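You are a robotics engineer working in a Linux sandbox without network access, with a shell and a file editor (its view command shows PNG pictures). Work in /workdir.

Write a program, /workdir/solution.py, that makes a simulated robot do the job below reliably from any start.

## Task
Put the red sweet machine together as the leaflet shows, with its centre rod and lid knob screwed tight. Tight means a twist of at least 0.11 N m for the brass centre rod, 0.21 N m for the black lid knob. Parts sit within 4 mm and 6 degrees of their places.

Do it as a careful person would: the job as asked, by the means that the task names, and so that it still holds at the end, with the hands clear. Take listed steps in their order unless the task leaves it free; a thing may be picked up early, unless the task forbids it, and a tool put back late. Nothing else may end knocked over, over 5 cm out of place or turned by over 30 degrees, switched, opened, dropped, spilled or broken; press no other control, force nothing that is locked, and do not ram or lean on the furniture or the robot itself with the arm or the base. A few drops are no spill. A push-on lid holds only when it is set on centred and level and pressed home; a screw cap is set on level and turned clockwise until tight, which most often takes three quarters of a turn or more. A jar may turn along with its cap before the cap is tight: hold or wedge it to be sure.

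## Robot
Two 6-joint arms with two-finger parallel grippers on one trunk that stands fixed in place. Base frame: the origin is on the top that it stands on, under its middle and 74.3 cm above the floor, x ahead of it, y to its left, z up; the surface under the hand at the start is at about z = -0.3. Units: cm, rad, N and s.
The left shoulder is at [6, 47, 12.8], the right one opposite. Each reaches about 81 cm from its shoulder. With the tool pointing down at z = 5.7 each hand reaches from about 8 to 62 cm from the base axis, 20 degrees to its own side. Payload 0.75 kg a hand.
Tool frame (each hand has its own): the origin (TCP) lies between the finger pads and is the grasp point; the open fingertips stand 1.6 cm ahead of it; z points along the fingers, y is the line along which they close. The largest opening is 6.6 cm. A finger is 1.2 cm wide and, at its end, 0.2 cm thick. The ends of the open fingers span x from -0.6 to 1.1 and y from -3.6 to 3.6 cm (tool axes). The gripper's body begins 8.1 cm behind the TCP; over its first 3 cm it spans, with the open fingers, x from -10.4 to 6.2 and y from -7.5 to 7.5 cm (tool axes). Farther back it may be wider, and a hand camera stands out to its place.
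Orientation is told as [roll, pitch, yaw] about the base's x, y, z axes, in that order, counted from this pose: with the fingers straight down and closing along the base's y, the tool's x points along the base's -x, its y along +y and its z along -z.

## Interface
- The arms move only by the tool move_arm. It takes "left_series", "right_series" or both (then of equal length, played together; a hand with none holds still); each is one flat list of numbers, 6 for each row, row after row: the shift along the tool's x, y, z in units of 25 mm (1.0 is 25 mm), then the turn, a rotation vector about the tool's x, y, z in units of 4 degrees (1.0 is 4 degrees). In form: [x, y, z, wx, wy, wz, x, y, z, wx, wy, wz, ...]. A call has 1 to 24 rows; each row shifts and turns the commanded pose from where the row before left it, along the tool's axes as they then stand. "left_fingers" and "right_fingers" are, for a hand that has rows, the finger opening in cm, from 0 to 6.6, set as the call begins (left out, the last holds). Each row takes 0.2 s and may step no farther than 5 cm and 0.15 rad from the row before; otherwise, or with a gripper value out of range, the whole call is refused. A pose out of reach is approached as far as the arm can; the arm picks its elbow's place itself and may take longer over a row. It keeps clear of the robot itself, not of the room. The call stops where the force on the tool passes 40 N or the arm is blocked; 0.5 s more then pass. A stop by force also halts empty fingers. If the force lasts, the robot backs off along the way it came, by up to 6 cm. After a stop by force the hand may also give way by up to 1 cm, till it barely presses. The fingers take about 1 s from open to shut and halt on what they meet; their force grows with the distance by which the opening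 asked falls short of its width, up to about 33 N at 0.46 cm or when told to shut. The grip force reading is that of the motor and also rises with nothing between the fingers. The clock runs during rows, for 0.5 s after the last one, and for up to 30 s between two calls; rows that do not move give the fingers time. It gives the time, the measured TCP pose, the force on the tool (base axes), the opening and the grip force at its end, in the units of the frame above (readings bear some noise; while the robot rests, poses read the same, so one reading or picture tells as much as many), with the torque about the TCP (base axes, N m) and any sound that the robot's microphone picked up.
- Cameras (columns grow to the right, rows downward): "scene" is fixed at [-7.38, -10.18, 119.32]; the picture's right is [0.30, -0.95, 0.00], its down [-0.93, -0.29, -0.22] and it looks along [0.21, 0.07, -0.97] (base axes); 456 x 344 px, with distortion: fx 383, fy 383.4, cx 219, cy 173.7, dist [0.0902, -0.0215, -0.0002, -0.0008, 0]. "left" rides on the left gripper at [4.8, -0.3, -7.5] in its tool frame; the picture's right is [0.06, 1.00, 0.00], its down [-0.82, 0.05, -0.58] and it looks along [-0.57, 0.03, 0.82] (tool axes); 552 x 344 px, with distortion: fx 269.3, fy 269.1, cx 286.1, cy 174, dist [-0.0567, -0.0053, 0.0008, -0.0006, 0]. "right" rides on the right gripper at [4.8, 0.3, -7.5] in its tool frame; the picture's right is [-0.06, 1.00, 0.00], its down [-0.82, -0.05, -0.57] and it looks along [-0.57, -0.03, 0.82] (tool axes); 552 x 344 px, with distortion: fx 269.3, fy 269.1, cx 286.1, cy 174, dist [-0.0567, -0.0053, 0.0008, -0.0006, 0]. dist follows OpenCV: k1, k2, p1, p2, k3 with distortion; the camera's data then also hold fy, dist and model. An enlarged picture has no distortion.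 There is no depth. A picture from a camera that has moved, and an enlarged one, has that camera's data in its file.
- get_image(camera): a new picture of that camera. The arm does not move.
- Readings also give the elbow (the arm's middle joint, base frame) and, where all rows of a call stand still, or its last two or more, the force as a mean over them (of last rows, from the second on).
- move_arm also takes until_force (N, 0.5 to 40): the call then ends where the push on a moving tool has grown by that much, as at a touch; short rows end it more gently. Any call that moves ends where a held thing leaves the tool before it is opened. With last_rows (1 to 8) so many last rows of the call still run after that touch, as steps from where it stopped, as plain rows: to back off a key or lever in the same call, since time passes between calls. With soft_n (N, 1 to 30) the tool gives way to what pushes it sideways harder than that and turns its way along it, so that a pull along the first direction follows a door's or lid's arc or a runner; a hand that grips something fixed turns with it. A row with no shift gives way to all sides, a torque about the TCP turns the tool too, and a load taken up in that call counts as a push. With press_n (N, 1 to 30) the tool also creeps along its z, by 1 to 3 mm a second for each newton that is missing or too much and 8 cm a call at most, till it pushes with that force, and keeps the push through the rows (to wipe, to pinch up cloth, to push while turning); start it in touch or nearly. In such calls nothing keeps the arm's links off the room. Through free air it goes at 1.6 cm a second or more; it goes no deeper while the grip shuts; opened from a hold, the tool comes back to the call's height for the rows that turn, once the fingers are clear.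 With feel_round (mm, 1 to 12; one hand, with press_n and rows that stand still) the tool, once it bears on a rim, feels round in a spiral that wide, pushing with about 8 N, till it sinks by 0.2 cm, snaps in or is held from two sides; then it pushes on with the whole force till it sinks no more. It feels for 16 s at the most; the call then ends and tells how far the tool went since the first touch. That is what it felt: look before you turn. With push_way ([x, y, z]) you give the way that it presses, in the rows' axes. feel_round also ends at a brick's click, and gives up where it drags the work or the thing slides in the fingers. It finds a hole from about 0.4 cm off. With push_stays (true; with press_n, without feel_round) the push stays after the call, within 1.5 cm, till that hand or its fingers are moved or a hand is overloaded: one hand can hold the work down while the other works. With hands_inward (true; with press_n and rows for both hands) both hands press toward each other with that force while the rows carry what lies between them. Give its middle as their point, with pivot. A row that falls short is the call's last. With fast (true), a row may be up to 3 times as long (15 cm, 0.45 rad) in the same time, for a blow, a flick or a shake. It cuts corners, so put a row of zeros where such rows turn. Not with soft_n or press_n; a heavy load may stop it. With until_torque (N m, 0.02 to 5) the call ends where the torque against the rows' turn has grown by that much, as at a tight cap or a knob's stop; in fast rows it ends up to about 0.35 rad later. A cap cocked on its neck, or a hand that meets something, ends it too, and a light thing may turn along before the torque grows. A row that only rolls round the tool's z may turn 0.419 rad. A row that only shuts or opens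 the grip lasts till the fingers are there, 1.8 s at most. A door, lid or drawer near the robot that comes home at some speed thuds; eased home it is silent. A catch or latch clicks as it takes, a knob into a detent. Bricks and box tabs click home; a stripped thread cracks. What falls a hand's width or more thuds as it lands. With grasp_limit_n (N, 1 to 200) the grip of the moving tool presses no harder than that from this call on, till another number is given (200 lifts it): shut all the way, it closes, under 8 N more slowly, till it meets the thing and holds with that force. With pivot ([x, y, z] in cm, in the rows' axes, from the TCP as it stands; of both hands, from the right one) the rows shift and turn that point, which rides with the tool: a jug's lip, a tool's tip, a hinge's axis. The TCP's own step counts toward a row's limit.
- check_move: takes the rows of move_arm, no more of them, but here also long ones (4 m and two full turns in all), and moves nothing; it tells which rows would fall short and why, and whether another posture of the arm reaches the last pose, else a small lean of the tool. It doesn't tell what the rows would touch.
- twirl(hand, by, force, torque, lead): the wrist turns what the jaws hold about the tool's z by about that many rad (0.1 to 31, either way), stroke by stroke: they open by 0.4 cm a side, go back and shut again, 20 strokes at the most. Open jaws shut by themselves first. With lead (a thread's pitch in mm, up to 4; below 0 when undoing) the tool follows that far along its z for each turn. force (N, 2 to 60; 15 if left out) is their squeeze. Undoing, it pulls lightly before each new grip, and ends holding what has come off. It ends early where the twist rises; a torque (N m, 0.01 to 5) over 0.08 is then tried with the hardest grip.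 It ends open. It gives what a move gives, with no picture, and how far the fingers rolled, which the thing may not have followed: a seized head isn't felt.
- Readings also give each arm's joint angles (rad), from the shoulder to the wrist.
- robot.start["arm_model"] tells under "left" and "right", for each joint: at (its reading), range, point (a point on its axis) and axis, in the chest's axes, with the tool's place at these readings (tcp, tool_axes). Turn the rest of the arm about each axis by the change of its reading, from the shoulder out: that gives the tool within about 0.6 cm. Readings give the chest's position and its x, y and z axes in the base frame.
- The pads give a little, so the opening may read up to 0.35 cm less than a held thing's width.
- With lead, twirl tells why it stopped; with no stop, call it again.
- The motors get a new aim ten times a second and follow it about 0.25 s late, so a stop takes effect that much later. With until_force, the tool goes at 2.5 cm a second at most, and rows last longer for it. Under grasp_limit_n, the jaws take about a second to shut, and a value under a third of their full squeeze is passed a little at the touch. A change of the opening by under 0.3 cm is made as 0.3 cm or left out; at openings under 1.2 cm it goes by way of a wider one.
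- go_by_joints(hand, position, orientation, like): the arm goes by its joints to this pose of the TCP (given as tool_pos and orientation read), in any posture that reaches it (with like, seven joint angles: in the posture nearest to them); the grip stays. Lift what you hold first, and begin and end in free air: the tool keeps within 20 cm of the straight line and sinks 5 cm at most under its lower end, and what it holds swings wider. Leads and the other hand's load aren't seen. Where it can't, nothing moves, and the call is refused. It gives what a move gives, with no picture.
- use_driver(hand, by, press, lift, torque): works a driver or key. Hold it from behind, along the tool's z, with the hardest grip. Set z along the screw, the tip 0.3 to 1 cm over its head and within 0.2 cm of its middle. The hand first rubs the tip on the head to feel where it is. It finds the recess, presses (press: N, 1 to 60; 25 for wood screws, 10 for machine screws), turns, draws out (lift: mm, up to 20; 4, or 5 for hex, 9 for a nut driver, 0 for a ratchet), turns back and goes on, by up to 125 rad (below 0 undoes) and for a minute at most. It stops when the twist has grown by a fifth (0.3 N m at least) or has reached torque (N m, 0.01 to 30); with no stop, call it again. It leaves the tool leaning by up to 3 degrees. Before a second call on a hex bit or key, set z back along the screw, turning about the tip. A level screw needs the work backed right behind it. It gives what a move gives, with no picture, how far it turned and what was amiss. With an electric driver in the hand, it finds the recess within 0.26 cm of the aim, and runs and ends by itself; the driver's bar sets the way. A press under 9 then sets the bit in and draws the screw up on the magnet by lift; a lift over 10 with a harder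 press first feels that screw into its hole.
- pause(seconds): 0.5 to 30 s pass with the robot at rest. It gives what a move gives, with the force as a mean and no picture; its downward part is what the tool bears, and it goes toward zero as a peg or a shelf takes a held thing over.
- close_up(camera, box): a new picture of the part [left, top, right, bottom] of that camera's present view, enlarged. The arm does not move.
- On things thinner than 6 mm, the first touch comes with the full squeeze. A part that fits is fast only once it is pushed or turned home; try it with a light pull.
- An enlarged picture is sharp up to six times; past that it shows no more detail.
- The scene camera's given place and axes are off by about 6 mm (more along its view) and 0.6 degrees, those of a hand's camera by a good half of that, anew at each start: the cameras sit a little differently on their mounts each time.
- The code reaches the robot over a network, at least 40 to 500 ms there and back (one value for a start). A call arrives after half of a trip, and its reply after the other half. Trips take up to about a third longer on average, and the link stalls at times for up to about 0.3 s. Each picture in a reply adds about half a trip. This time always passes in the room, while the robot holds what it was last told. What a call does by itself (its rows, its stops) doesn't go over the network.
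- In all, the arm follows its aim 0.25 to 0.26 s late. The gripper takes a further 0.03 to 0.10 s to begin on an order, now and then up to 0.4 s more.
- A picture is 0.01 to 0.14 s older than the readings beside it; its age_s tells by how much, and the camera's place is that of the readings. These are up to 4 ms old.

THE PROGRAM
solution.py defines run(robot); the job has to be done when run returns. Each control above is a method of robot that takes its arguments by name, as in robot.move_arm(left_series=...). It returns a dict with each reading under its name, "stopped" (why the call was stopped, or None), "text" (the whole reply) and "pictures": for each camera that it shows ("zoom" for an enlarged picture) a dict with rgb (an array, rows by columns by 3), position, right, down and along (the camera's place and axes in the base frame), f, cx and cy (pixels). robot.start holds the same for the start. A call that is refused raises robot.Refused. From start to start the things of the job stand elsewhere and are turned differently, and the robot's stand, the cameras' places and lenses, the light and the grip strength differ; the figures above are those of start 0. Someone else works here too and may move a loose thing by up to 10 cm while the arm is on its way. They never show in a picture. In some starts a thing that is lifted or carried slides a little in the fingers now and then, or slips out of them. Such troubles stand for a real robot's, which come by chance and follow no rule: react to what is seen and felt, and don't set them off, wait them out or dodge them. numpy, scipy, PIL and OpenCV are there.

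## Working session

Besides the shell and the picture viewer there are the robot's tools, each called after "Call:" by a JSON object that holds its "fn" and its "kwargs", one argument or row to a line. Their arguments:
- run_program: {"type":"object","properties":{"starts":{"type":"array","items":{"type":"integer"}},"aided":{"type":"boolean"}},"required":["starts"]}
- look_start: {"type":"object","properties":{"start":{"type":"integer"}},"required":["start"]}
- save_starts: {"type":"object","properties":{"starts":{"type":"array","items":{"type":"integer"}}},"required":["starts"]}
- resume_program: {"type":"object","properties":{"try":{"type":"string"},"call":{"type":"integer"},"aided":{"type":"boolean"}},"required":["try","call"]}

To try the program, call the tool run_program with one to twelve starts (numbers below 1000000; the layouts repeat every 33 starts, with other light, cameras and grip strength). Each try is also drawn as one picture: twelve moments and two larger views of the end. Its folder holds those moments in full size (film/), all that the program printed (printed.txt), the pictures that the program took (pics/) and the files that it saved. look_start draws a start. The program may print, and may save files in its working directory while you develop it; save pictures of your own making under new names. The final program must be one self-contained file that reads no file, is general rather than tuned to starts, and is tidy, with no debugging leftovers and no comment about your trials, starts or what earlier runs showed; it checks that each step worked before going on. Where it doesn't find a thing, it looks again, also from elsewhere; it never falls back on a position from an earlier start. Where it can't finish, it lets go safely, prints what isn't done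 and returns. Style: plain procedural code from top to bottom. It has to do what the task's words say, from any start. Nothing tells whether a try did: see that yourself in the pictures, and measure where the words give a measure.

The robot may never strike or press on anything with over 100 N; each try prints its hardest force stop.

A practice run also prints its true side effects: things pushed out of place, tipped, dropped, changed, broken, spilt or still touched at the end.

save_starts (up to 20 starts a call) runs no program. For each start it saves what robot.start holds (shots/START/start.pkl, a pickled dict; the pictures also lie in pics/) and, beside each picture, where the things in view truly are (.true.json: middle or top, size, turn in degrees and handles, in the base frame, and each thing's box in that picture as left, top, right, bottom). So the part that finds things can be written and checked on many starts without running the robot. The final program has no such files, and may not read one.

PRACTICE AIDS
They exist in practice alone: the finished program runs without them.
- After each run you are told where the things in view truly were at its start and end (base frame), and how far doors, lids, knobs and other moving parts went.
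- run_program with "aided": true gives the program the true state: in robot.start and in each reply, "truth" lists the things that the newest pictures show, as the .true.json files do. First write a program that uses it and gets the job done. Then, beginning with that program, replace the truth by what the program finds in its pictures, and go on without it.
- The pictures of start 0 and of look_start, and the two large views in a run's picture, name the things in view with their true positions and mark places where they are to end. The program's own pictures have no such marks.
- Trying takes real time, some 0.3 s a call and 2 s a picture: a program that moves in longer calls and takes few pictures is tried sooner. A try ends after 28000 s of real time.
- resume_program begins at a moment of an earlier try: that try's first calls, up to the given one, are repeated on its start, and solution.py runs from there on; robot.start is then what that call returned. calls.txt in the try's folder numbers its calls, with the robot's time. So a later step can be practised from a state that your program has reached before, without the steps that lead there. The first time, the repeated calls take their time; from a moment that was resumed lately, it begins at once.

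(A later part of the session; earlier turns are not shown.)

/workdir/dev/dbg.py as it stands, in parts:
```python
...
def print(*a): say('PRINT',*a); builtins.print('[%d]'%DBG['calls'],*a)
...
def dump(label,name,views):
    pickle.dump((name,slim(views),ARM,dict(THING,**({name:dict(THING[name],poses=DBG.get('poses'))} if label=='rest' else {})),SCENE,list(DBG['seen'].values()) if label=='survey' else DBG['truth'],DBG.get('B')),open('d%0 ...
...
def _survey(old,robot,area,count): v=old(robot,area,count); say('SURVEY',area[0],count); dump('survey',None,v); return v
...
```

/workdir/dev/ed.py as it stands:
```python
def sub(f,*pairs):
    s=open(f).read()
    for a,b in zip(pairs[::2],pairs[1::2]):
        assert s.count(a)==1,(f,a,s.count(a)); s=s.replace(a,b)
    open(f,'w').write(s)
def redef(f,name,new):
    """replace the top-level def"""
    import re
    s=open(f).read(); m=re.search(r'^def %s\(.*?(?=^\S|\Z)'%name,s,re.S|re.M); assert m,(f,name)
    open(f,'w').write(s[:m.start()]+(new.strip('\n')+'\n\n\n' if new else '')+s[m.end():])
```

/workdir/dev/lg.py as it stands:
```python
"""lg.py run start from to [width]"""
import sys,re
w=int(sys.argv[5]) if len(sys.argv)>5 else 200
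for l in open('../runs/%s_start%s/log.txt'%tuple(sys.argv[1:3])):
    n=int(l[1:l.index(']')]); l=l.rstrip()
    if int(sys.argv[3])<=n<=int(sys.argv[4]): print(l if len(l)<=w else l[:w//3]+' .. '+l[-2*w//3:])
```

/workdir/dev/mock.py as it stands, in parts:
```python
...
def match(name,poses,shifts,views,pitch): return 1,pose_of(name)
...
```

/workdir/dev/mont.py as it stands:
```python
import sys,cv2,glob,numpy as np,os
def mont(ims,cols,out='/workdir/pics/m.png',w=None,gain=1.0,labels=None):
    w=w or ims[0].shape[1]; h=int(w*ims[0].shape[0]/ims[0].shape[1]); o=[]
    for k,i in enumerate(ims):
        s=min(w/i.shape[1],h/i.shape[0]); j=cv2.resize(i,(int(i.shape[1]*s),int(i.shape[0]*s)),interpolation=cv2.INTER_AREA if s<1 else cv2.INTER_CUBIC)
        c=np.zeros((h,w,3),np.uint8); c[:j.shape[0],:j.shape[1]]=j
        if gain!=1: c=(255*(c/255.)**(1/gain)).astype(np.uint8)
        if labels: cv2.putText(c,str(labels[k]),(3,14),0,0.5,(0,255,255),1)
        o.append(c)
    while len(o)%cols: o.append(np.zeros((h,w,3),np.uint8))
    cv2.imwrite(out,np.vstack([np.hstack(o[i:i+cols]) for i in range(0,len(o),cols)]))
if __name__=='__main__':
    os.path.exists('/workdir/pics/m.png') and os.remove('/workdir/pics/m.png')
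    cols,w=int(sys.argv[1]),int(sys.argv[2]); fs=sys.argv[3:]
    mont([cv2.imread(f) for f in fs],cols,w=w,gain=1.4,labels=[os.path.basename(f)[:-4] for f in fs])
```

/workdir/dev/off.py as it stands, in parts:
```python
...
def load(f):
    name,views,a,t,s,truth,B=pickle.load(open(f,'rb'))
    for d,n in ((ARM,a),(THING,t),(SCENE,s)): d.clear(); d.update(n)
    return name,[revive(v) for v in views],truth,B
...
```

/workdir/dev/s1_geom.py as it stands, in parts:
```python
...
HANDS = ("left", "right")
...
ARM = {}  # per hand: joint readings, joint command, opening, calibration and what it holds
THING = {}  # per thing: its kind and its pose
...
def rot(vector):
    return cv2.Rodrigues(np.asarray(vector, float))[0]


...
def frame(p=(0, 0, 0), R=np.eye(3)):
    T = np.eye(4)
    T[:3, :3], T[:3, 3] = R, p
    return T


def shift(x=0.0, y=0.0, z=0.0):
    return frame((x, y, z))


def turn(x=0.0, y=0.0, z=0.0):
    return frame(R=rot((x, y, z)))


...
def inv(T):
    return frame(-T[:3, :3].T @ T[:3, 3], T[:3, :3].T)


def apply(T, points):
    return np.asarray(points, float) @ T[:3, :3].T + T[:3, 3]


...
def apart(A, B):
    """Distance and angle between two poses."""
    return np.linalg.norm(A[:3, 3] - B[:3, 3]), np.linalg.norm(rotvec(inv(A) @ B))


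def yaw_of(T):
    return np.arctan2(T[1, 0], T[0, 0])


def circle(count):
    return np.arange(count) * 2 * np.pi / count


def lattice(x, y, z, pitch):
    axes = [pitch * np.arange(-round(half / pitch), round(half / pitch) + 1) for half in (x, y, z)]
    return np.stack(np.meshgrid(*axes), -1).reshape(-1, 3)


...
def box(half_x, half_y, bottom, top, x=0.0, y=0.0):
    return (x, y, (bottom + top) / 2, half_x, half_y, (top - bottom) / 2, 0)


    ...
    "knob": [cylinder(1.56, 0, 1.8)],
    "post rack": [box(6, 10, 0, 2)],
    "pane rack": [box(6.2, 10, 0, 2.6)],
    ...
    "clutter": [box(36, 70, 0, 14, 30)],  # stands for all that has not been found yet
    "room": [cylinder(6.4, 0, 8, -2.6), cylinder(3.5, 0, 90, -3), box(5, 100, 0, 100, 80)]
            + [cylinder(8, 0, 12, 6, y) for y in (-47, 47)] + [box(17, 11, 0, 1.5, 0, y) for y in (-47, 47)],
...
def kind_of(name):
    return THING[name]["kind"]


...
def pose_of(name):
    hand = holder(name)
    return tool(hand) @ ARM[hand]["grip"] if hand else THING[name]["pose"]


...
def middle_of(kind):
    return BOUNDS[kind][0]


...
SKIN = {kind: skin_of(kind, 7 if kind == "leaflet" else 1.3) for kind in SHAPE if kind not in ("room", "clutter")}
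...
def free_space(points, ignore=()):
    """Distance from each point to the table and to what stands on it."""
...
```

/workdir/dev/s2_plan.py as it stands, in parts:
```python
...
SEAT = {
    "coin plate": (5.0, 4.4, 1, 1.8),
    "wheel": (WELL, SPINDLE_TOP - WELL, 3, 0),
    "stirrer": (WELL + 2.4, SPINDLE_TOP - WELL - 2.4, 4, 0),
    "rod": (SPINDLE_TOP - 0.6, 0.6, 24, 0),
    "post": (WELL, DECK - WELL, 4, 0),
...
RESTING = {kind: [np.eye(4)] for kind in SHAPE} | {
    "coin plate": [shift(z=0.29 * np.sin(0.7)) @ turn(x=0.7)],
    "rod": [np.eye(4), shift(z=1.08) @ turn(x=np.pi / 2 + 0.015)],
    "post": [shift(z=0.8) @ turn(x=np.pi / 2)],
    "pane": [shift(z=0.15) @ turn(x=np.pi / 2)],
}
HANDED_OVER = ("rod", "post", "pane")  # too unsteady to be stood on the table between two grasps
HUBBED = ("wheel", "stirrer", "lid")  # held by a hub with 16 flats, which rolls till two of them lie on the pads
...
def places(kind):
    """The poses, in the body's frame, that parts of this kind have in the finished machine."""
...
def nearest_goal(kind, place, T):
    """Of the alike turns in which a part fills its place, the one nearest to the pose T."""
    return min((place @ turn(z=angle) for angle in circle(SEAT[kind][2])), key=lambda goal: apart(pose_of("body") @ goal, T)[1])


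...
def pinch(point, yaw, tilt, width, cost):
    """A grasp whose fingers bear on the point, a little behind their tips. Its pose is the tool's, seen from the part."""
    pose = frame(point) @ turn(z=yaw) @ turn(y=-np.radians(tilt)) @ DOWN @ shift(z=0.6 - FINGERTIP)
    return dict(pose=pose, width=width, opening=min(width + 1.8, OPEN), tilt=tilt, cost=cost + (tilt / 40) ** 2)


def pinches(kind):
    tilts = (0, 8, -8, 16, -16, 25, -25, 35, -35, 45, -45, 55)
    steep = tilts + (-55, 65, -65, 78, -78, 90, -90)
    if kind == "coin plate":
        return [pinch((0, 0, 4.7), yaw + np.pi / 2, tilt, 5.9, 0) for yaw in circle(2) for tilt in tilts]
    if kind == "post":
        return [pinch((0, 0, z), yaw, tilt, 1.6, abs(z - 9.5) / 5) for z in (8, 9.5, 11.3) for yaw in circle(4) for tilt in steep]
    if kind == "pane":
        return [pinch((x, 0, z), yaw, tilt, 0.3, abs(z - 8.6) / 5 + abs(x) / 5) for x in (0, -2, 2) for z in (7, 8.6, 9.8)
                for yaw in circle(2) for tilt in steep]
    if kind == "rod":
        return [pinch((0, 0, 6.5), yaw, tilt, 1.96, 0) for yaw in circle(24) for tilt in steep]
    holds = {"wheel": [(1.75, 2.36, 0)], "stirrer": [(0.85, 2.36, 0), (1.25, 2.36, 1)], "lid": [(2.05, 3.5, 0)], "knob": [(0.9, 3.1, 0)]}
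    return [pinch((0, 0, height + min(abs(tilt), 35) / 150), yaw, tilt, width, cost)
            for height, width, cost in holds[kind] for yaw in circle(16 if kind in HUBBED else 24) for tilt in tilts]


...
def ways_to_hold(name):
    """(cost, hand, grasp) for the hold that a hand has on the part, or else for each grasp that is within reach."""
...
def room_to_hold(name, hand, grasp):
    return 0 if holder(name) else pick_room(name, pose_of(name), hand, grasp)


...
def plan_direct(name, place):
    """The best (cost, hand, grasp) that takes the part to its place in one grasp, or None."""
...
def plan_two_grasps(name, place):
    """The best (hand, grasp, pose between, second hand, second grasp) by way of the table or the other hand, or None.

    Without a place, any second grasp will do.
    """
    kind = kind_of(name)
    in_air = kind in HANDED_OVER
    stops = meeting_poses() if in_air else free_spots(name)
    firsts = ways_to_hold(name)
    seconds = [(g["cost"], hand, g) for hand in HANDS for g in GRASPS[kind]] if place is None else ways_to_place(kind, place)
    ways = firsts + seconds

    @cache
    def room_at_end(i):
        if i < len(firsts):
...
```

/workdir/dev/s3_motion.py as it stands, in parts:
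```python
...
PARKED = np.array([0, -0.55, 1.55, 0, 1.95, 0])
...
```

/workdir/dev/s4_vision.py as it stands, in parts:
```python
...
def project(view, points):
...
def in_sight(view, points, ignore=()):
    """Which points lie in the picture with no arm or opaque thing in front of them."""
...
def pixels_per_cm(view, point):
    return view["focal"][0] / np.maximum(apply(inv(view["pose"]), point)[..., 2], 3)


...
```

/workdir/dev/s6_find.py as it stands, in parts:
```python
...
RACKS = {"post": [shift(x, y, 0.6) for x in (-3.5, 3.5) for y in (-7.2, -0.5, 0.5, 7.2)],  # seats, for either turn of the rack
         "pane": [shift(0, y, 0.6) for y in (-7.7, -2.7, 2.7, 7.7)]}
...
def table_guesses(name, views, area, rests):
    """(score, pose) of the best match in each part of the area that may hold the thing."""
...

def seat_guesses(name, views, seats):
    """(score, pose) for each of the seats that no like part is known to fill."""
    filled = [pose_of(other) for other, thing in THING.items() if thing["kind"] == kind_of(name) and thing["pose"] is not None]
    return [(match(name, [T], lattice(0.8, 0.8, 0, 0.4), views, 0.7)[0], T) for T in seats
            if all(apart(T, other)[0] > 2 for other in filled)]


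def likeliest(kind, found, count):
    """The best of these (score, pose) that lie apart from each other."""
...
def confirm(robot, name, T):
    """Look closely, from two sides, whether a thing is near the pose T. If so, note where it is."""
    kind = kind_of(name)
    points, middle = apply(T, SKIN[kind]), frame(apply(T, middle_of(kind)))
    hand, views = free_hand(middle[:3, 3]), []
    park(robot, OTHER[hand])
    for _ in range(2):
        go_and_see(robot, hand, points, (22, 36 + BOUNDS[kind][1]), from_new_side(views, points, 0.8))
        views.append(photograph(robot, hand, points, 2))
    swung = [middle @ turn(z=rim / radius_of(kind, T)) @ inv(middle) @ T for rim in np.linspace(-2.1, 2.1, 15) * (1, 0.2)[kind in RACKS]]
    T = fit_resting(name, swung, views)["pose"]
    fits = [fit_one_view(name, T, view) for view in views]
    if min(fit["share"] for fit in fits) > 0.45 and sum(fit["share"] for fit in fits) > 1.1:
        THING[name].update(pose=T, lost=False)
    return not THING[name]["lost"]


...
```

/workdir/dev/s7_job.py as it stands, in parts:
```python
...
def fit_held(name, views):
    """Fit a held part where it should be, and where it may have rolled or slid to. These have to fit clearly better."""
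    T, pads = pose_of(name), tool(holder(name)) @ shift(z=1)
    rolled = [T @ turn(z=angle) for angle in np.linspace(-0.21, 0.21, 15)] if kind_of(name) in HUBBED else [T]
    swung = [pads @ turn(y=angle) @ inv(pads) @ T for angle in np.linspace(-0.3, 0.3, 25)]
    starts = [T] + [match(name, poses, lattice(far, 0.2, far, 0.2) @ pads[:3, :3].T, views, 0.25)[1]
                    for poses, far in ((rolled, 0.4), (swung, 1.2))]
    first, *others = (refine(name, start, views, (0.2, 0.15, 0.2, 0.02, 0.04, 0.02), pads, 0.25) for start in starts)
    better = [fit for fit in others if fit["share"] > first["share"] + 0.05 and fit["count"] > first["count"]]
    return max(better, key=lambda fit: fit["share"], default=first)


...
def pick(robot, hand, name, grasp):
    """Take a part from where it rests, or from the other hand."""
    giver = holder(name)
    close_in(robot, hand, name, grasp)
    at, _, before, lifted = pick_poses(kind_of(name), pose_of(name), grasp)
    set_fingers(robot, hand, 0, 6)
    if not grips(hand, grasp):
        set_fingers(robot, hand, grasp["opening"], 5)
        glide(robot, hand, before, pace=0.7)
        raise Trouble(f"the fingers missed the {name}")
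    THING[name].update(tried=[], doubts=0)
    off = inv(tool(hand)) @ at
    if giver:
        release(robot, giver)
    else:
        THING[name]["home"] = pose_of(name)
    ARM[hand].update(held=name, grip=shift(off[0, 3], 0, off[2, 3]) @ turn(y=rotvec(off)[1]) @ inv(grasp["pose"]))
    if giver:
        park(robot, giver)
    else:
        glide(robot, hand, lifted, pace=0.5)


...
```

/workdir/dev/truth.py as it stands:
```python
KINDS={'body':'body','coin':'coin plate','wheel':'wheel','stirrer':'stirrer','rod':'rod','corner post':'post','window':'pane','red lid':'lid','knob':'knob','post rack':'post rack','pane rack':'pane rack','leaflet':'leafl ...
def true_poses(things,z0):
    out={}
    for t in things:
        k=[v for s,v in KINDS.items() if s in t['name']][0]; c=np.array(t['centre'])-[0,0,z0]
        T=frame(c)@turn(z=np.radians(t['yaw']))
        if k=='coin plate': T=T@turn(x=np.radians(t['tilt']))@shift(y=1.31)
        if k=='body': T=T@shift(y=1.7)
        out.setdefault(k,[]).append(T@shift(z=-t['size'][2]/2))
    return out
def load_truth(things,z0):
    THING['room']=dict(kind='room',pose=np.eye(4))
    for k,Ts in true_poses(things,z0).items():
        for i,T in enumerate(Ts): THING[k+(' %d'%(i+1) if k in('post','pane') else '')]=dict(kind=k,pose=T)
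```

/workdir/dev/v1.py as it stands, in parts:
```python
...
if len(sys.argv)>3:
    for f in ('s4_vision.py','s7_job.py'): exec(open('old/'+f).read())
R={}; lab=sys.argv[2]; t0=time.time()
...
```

View /workdir/pics/m.png

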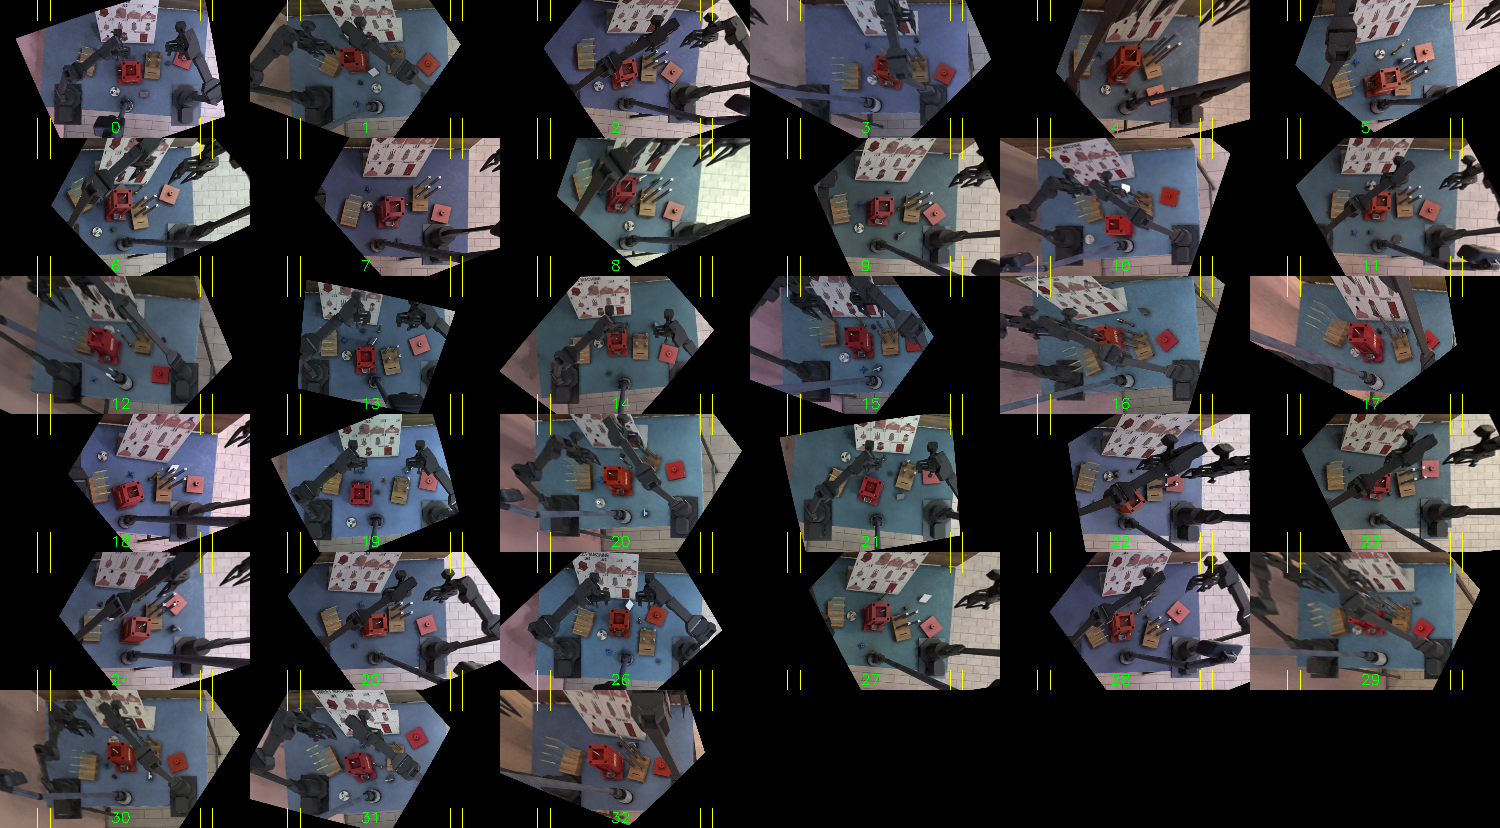

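```bash
cd /workdir/dev; cat > a.py <<'E'
from ed import *
sub('s1_geom.py','box(5, 100, 0, 100, 80)]','box(5, 100, 0, 100, 80), box(100, 5, 0, 100, y=70.5)]')
E
python3 a.py; cat > a.py <<'E'
exec(open('off.py').read())
ims=[]
for s,n0,key in ((3,203,'post'),(12,189,'post'),(15,183,'post'),(18,173,'post'),(18,427,'post'),(21,174,'post'),(5,171,'post'),(24,296,'rod'),(5,322,'rod')):
    f=[f for f in sorted(glob.glob('../runs/037_start%d/d*_survey.pkl'%s)) if int(f[-15:-11])>n0][0]
    name,views,truth,B=load(f)
    print(s,f[-16:],[(t['centre'],t['tilt']) for t in truth if key in t['name'] and t['tilt']>0])
    c=apply(THING['post rack'].get('last') if THING['post rack']['pose'] is None else pose_of('post rack'),(0,3,4)) if (s,key)!=(5,'rod') else np.array([27,-1,1])
    def q(v):
        p=project(v,c); return pixels_per_cm(v,c)*in_sight(v,c+lattice(8,8,0,4)).mean()
    v=max(views,key=q); p=project(v,c); k=330/(26*pixels_per_cm(v,c))
    im=cv2.warpAffine(v['rgb'][...,::-1],np.array([[k,0,200-k*p[0]],[0,k,165-k*p[1]]]),(400,330),flags=cv2.INTER_CUBIC).copy(); cv2.putText(im,str(s),(5,20),0,.7,(0,255,0),2); ims.append(im)
cv2.imwrite('../pics/m.png',np.vstack([np.hstack(ims[i:i+3]) for i in range(0,9,3)]))
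E
rm -f ../pics/m.png; python3 a.py; python3 lg.py 037 5 171 308 260 | grep -v "width\|guess"
```

```text
3 d0221_survey.pkl [([27.5, -40.0, 6.7], 11), ([32.3, -39.5, 6.8], 30)]
12 d0208_survey.pkl [([35.9, -17.4, 6.7], 22)]
15 d0204_survey.pkl [([30.2, -2.9, 2.3], 94)]
18 d0191_survey.pkl []
18 d0448_survey.pkl [([29.0, -23.3, 2.4], 73)]
21 d0191_survey.pkl []
5 d0187_survey.pkl []
24 d0313_survey.pkl [([38.4, -12.6, 2.6], 71)]
5 d0342_survey.pkl [([27.4, -1.3, 0.8], 86)]
[171] DROPPED post 1 straight [ 26.23 -21.6    4.31]
[171] PRINT Trying again: dropped on purpose straight
[187] SURVEY [ 26. -22.   0.] 3
[192]   confirm post rack True po:0.72/86 po:0.71/85 po:0.62/74 po:0.94/82 po:0.94/82 po:0.64/56 po:0.94/82 po:0.94/82 po:0.55/48 off 0.29
[196]   confirm post 1 False po:0.50/101 po:0.50/100 po:0.47/95 po:0.52/105 po:0.51/103 po:0.54/108 po:0.36/72 po:0.54/109 po:0.52/105 off 0.19
[200]   confirm post 1 True po:0.32/56 po:0.91/160 po:0.28/50 po:0.75/95 po:0.74/93 po:0.73/92 po:0.73/92 po:0.75/95 po:0.75/95 off 0.16
[205]   confirm post 2 True po:0.41/73 po:0.84/148 po:0.30/52 po:0.77/136 po:0.77/135 po:0.76/133 po:0.77/136 po:0.77/136 po:0.78/137 off 0.13
[209]   confirm post 3 True po:0.97/170 po:0.29/51 po:0.98/172 po:0.91/160 po:0.92/162 po:0.92/162 po:0.37/65 po:0.87/153 po:0.89/157 off 0.16
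[213]   confirm post 4 True po:0.39/68 po:0.81/142 po:0.34/59 po:0.90/158 po:0.89/157 po:0.89/157 po:0.39/69 po:0.89/157 po:0.40/70 off 0.33
[213] PICK post 1 right tilt 0 [0.  0.  9.5]
[215] look post 1 po:0.95/164 po:0.95/164 po:0.96/165 po:0.38/65 po:0.38/66 po:0.96/165 po:0.36/62 (-0.20 0.25 -0.15|0.7 0.7 0.9) TRUE [-5.78 21.29  6.95] yaw 84 tilt 0  err [ 0.43  0.1  -0.09]
[218] look post 1 po:0.86/261 po:0.92/116 po:0.88/111 po:0.90/113 po:0.91/115 po:0.91/115 po:0.90/114 (0.15 -0.19 0.09|-0.5 -0.2 0.3) TRUE [-5.78 21.29  6.95] yaw 84 tilt 0  err [ 0.22 -0.02 -0.  ]
[222]   settled (0.01 0.08 -0.01|0.0 -0.0 -0.3) from 0.08
[236] hold post 1 bo:0.89/203 bo:0.88/189 bo:0.81/112 po:0.63/229 po:0.63/232 po:0.62/227 (0.00 0.10 -0.09|1.2 1.6 0.2) TRUE [ 5.04  5.2  16.85] yaw -180 tilt 2  err [ 0.17 -0.02  2.38]
[238]   settled (0.01 -0.08 0.15|1.2 0.6 0.1) from 1.27
[239]   low (-9 -31 2.74|25)
[240]   settled (-0.03 0.07 0.15|-0.2 -0.1 -0.2) from 0.15
[241]   low (3 9 2.75|13)
[244]   settled (-0.08 0.03 0.02|-0.7 -0.3 0.0) from 0.42
[246]   low (13 10 2.82|0)(-9 -22 2.76|13)
[248] PRINT Trying again: the post 1 doesn't go into its seat
[264] hold post 1 bo:0.91/224 bo:0.92/228 bo:0.79/107 po:0.66/263 po:0.66/263 po:0.85/348 (-0.06 -0.07 -0.97|-0.5 0.8 0.0) TRUE [ 5.07  5.39 17.05] yaw -179 tilt 2  err [ 0.07 -0.    0.03]
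[264] PRINT Trying again: the post 1 has slid in the fingers
[279] hold post 1 bo:0.93/248 bo:0.96/256 bo:0.89/107 po:0.86/320 po:0.86/320 po:0.86/320 (-0.07 -0.01 -0.24|-0.6 0.9 -0.1) TRUE [ 5.14  5.18 18.15] yaw -180 tilt 1  err [0.07 0.07 0.01]
[280]   settled (-0.05 -0.08 0.07|-0.0 0.0 -0.0) from 0.07
[297]   low (-8 10 2.38|1)(-6 8 2.23|3)(-8 3 2.23|3)(-5 4 2.19|4)(-4 3 1.88|1)(-1 4 1.81|4)(6 0 1.62|4)(5 -1 1.48|2)(4 4 1.22|3)(3 1 1.08|3)(3 0 0.88|4)(4 0 0.74|4)(2 -4 0.52|4)(6 -2 0.16|3)(4 -2 -0.01|5)(4 -2 -0.00|11)(4 -5 -0.00|12)
[308] inspect post 1 bo:0.89/205 bo:0.87/167 po:0.83/281 (0.01 0.04 0.02|-0.1 -0.1 0.7) TRUE [ 5.14  5.18 15.05] yaw -180 tilt 0  err [ 0.11 -0.01  0.07]
[308]   off goal (0.05 -0.03 0.02|0.0 -0.0 0.7)
[308] CHECKPOINT post t=0 real=1110
[308] PRINT ok post straight
[308] PICK rod right tilt 0 [0.  0.  6.5]
```

View /workdir/pics/m.png

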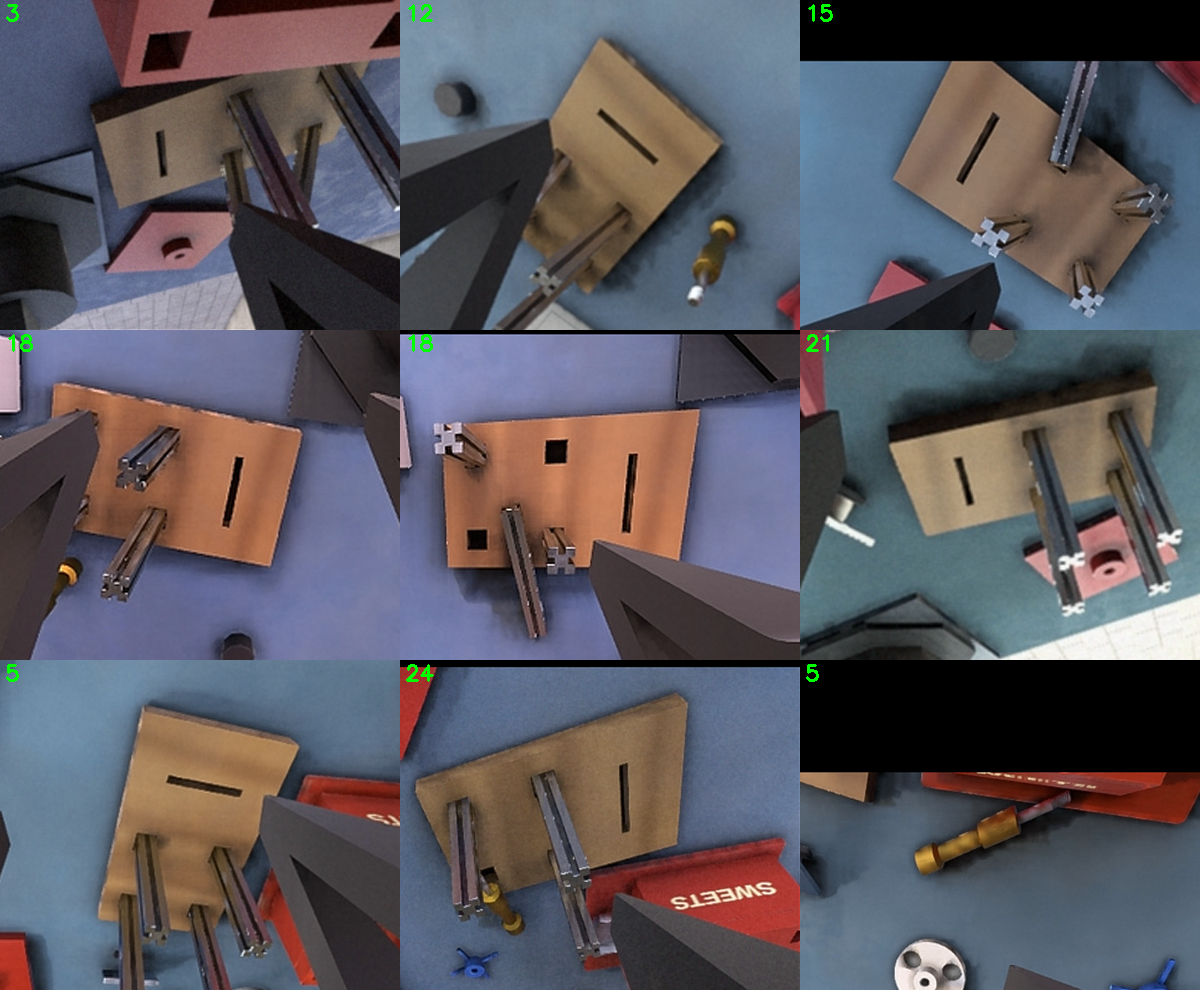

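```bash
cd /workdir/dev; cat > a.py <<'E'
exec(open('off.py').read())
def toppled_guesses(name, views, last):
    kind, found = kind_of(name), []
    middle = frame(middle_of(kind))
    for lean in lattice(1.8, 1.8, 0, 0.15):
        if np.linalg.norm(lean) < 1.85:
            found.append(match(name, [frame((*last[:2, 3], 1.5), rot(lean)) @ turn(z=yaw_of(last))], lattice(3.6, 3.6, 1.2, 0.6), views, 0.9))
    found = [(score, T) for score, T in found if np.percentile(free_space(apply(T, SKIN[kind]), ("clutter",)), 25) > 0]
    return [match(name, [T @ middle @ turn(*lean) @ turn(z=roll / 4) @ inv(middle) for lean in lattice(0.1, 0.1, 0, 0.05) for roll in circle(5)],
                  lattice(0.6, 0.6, 1.5, 0.3) @ T[:3, :3].T, views, 0.5) for _, T in likeliest(kind, found, 4)]
cases=((3,203,'post'),(12,189,'post'),(15,183,'post'),(18,427,'post'),(24,296,'rod'),(5,322,'rod'),(1,412,'post'),(21,431,'post'),(31,400,'post'),(32,408,'post'))
for s,n0,key in cases[int(sys.argv[1])::2]:
    f=[f for f in sorted(glob.glob('../runs/037_start%d/d*_survey.pkl'%s)) if int(f[-15:-11])>n0][0]
    _,views,truth,B=load(f)
    lost=[n for n,t in THING.items() if t.get('lost') and t['pose'] is None]
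    name=max((n for n in lost if kind_of(n)==key),key=lambda n:THING[n]['last'][2,3])
    for n in lost:
        if n!=name: THING[n]['pose']=THING[n]['last']
    tr=[(apply(pose_of('body')@inv(B),t['centre']),t['tilt']) for t in truth if key in t['name'] and t['tilt']>0]
    t0=time.time(); G=toppled_guesses(name,views,THING[name]['last'])
    print(s,name,len(views),'%.0fs'%(time.time()-t0),[(round(np.linalg.norm((c-THING[name]['last'][:3,3])[:2]),1),t) for c,t in tr],' | '.join('%.2f off %.1f tilt %d'%(sc,min([np.linalg.norm(apply(T,middle_of(key))-c) for c,_ in tr],default=-1),np.degrees(np.arccos(T[2,2]))) for sc,T in G),flush=True)
E
python3 a.py 0 > o1.txt 2>&1 & python3 a.py 1 > o2.txt 2>&1; wait; cat o1.txt o2.txt | sed 's/np.float64//g'
```

```text
3 post 1 6 30s [((8.1), 11), ((3.3), 30)] 0.20 off 0.2 tilt 31 | 0.16 off 1.0 tilt 42 | 0.11 off 6.6 tilt 23 | 0.16 off 1.2 tilt 27
15 post 4 6 32s [((6.0), 94)] 0.24 off 0.2 tilt 89 | 0.20 off 1.3 tilt 70 | 0.23 off 0.5 tilt 98 | 0.17 off 1.1 tilt 61
24 rod 6 37s [((6.4), 71)] 0.31 off 0.2 tilt 71 | 0.18 off 3.0 tilt 35 | 0.20 off 2.4 tilt 91 | 0.16 off 6.4 tilt 16
1 post 1 6 37s [((50.3), 1), ((7.8), 90)] 0.26 off 0.4 tilt 90 | 0.25 off 0.5 tilt 86 | 0.17 off 2.8 tilt 75 | 0.15 off 4.1 tilt 58
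31 post 3 6 43s [((8.2), 90)] 0.29 off 0.3 tilt 86 | 0.25 off 1.1 tilt 77 | 0.22 off 8.4 tilt 95 | 0.22 off 1.3 tilt 74
12 post 1 6 27s [((2.2), 22)] 0.22 off 0.3 tilt 23 | 0.22 off 0.3 tilt 22 | 0.17 off 0.8 tilt 19 | 0.13 off 3.7 tilt 31
18 post 2 6 39s [((5.8), 73)] 0.25 off 0.3 tilt 75 | 0.22 off 1.5 tilt 59 | 0.19 off 1.7 tilt 57 | 0.18 off 2.6 tilt 48
5 rod 6 35s [((5.9), 86)] 0.31 off 0.2 tilt 87 | 0.16 off 3.0 tilt 57 | 0.17 off 4.4 tilt 45 | 0.18 off 7.7 tilt 32
21 post 2 6 36s [((9.9), 1), ((9.3), 90)] 0.26 off 0.5 tilt 92 | 0.21 off 1.2 tilt 81 | 0.20 off 2.8 tilt 66 | 0.23 off 0.4 tilt 92
32 post 3 6 49s [((8.8), 1), ((7.1), 90)] 0.24 off 0.2 tilt 89 | 0.23 off 1.6 tilt 77 | 0.20 off 2.0 tilt 67 | 0.20 off 2.6 tilt 64
```

```bash
cd /workdir/dev; cat > a.py <<'E'
from ed import *
redef('s6_find.py','guesses','''def match_toppled(name, T, views, pitch):
    """(score, pose) for a toppled part within a few pitches of the pose T, however it has rolled."""
    middle = frame(middle_of(kind_of(name)))
    poses = [T @ middle @ turn(*lean) @ turn(z=roll / 4) @ inv(middle) for lean in lattice(2, 2, 0, 1) * pitch / 6 for roll in circle(6)]
    return match(name, poses, pitch * lattice(2, 2, 5, 1) @ T[:3, :3].T, views, 1.6 * pitch)


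def toppled_guesses(name, views, last):
    """(score, pose) for a tall part that has toppled from its last pose, whatever it now leans or lies on."""
    kind = kind_of(name)
    found = [match(name, [frame((*last[:2, 3], 1.5), rot(lean)) @ turn(z=yaw_of(last))], lattice(3.6, 3.6, 1.2, 0.6), views, 0.9)
             for lean in lattice(1.8, 1.8, 0, 0.15) if np.linalg.norm(lean) < 1.85]
    found = [(score, T) for score, T in found if np.percentile(free_space(apply(T, SKIN[kind]), ("clutter",)), 25) > 0]
    return [match_toppled(name, T, views, 0.3) for _, T in likeliest(kind, found, 3)]


def guesses(name, views, area):
    """Yields (score, pose) for where a thing may be: where it last was or below that, in its rack, toppled, and on the table."""
    def filling(T):
        scores = [score for score, _ in seat_guesses(content + " 1", views, [T @ seat for seat in RACKS[content]])]
        return sum(sorted(scores)[-4:]) / 4

    kind, last = kind_of(name), THING[name].get("last")
    rack, content = THING.get(kind + " rack", {}).get("pose"), kind.removesuffix(" rack")
    if last is not None:
        goals = [pose_of("body") @ nearest_goal(kind, place, last) for place in places(kind)] if kind in SEAT else []
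        yield from seat_guesses(name, views, [last] + [T for T in goals if np.hypot(*(T - last)[:2, 3]) < 2])
    if rack is not None:
        yield from likeliest(kind, seat_guesses(name, views, [rack @ seat for seat in RACKS[kind]]), 3)
    if kind in TALL:
        lasts = vacant(kind, [thing["last"] for thing in THING.values() if thing["kind"] == kind and thing.get("last") is not None])
        yield from likeliest(kind, [guess for T in lasts for guess in toppled_guesses(name, views, T)], 2)
    if last is not None or kind not in RACKS:
        found = table_guesses(name, views, area, RESTING[kind][:1] if last is None else RESTING[kind])
        if content != kind:
            found = [(score + filling(T), T) for score, T in likeliest(kind, found, 10)]
        yield from likeliest(kind, found, 3)
''')
redef('s6_find.py','seat_guesses','''def vacant(kind, seats):
    """The seats that no part of this kind is known to fill."""
    filled = [pose_of(name) for name, thing in THING.items() if thing["kind"] == kind and thing["pose"] is not None]
    return [T for T in seats if all(apart(T, other)[0] > 2 for other in filled)]


def seat_guesses(name, views, seats):
    return [(match(name, [T], lattice(0.8, 0.8, 0, 0.4), views, 0.7)[0], T) for T in vacant(kind_of(name), seats)]
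''')
sub('s6_find.py','''    swung = [middle @ turn(z=rim''','''    if kind in TALL and T[2, 2] < 0.99:
        T = match_toppled(name, T, views, 0.2)[1]
    swung = [middle @ turn(z=rim''')
sub('s2_plan.py','''HANDED_OVER = ("rod", "post", "pane")  # too unsteady to be stood on the table between two grasps''','''TALL = ("rod", "post", "pane")  # apt to topple, so they change hands in the air''',
'kind in HANDED_OVER','kind in TALL',
'''abs(z - 9.5) / 5) for z in (8, 9.5, 11.3) for yaw''','''abs(z - 9.5) / 5 + 2 * (z < 5))
                for z in (3, 8, 9.5, 11.3) for yaw''',
'''        return [pinch((0, 0, 6.5), yaw, tilt, 1.96, 0) for yaw in circle(24) for tilt in steep]''',
'''        return [pinch((0, 0, z), yaw, tilt, width, cost) for z, width, cost, count in ((6.5, 1.96, 0, 24), (0.8, 2.16, 3, 12))
                for yaw in circle(count) for tilt in steep]''')
sub('s7_job.py','kind in HANDED_OVER','kind in TALL','THING[name].update(tried=[], doubts=0)','THING[name].update(tried=[], doubts=0, last=None)',
'''    starts = [T] + [match(name, poses, lattice(far, 0.2, far, 0.2) @ pads[:3, :3].T, views, 0.25)[1]
                    for poses, far in ((rolled, 0.4), (swung, 1.2))]
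''','''    starts = (T, match(name, rolled, lattice(0.4, 0.4, 3 if kind_of(name) in TALL else 0.4, 0.2), views, 0.25)[1],
              match(name, swung, lattice(1.2, 0.2, 1.2, 0.2) @ pads[:3, :3].T, views, 0.25)[1])
''')
E
python3 a.py; cat > a.py <<'E'
exec(open('off.py').read())
cases=((3,203,'post'),(12,189,'post'),(15,183,'post'),(18,427,'post'),(24,296,'rod'),(5,322,'rod'),(1,412,'post'),(21,431,'post'),(31,400,'post'),(32,408,'post'))
for s,n0,key in cases[int(sys.argv[1])::2]:
    f=[f for f in sorted(glob.glob('../runs/037_start%d/d*_survey.pkl'%s)) if int(f[-15:-11])>n0][0]
    _,views,truth,B=load(f)
    lost=[n for n,t in THING.items() if t.get('lost') and t['pose'] is None]
    name=max((n for n in lost if kind_of(n)==key),key=lambda n:THING[n]['last'][2,3])
    for n in lost:
        if n!=name: THING[n]['pose']=THING[n]['last']
    THING[name]['pose']=max(toppled_guesses(name,views,THING[name]['last']),key=lambda g:g[0])[1]; THING['clutter']['pose']=None
    for h in HANDS: ARM[h]['q']=PARKED
    pickle.dump((name,ARM,THING),open('top%d.pkl'%s,'wb'))
    o=''
    for place in places(key):
        t0=time.time(); d=plan_direct(name,place); G=lambda g:'%d@%.0f'%(g['tilt'],apply(g['pose'],(0,0,1))[2])
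        if d: o+=' direct %s%s'%(d[1][0],G(d[2]))
        else:
            p=plan_two_grasps(name,place); w='two'
            if not p: p=plan_two_grasps(name,None); w='any'
            o+=' %s %s%s>%s'%(w,p[0][0],G(p[1]),G(p[4])) if p else ' NONE'
        o+='(%.0fs)'%(time.time()-t0)
    print(s,name,o,flush=True)
E
python3 a.py 0 > o1.txt 2>&1 & python3 a.py 1 > o2.txt 2>&1; wait; cat o1.txt o2.txt
```

```text
3 post 1  direct r-8@10(1s) direct r-8@10(1s) direct r-8@10(1s) direct r-8@10(1s)
15 post 4  two r90@8>8@10(2s) two r90@8>0@10(1s) two r90@8>0@10(2s) direct r90@8(1s)
24 rod  direct r-65@1(6s)
1 post 1  any r90@8>0@10(3s) direct r90@8(1s) direct r55@3(0s) two r90@8>0@10(1s)
31 post 3  NONE(2s) NONE(1s) NONE(2s) NONE(2s)
12 post 1  direct r25@11(0s) direct r55@3(1s) direct r-55@3(1s) direct r25@11(0s)
18 post 2  any r-65@3>0@10(5s) direct r-65@3(1s) direct r-65@3(1s) two r-65@3>0@10(3s)
5 rod  NONE(14s)
21 post 2  NONE(2s) NONE(1s) NONE(1s) NONE(2s)
32 post 3  any l-45@8>-45@3(3s) direct l-45@8(1s) direct l-45@8(1s) two l-45@8>55@3(4s)
```

```bash
cd /workdir/dev; cat > a.py <<'E'
exec(open('off.py').read())
G=lambda g:'%d@%.0f'%(g['tilt'],apply(g['pose'],(0,0,1))[2])
for s in (31,21,5,1,32,18)[int(sys.argv[1])::2]:
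    name,a,t=pickle.load(open('top%d.pkl'%s,'rb')); ARM.update(a); THING.clear(); THING.update(t); key=kind_of(name)
    T=pose_of(name); print(s,name,'foot',T[:3,3],'axes z',T[2,:3])
    if s not in (5,18):
        c=apply(T,middle_of(key)); THING[name]['pose']=shift(*c[:2])@turn(z=np.arctan2(T[1,2],T[0,2])+np.pi/2)@shift(y=6.4)@RESTING[key][0]
    W=ways_to_hold(name); print('  holds',len(W),sorted({w[1][0]+G(w[2]) for w in W if room_to_hold(name,*w[1:])<np.inf}))
    o=''
    for place in places(key):
        t0=time.time(); d=plan_direct(name,place)
        if d: o+=' direct %s%s'%(d[1][0],G(d[2]))
        else:
            p=plan_two_grasps(name,place); w='two'
            if not p: p=plan_two_grasps(name,None); w='any'
            o+=' %s %s%s>%s'%(w,p[0][0],G(p[1]),G(p[4])) if p else ' NONE'
    print('  ',o,flush=True)
E
python3 a.py 0 > o1.txt 2>&1 & python3 a.py 1 > o2.txt 2>&1; wait; cat o1.txt o2.txt
```

```text
31 post 3 foot [19.62 -7.78  0.72] axes z [0.99 0.13 0.06]
  holds 164 []
    NONE NONE NONE NONE
5 rod foot [31.57 -6.38  1.05] axes z [0.69 0.72 0.05]
  holds 378 []
    NONE
32 post 3 foot [37.68  0.86  1.47] axes z [-0.11  0.99 -0.04]
  holds 131 []
    NONE NONE NONE NONE
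21 post 2 foot [34.33 -0.4   1.43] axes z [ 0.5  -0.86 -0.04]
  holds 131 ['r-90@11']
    any r-90@11>65@8 two r-90@11>65@8 two r-90@11>65@8 two r-90@11>65@8
1 post 1 foot [ 24.76 -29.67   1.56] axes z [-0.95 -0.32 -0.06]
  holds 114 ['r-90@10', 'r-90@11', 'r-90@3', 'r-90@8', 'r90@10', 'r90@11', 'r90@3', 'r90@8']
    any r-90@8>0@10 direct r-90@10 direct r-90@11 direct r90@10
18 post 2 foot [ 26.92 -17.42   0.83] axes z [-0.94 -0.18  0.29]
  holds 168 ['r-65@3', 'r-78@3', 'r78@3', 'r90@3']
    any r-65@3>0@10 direct r-65@3 direct r-65@3 two r-65@3>0@10
```

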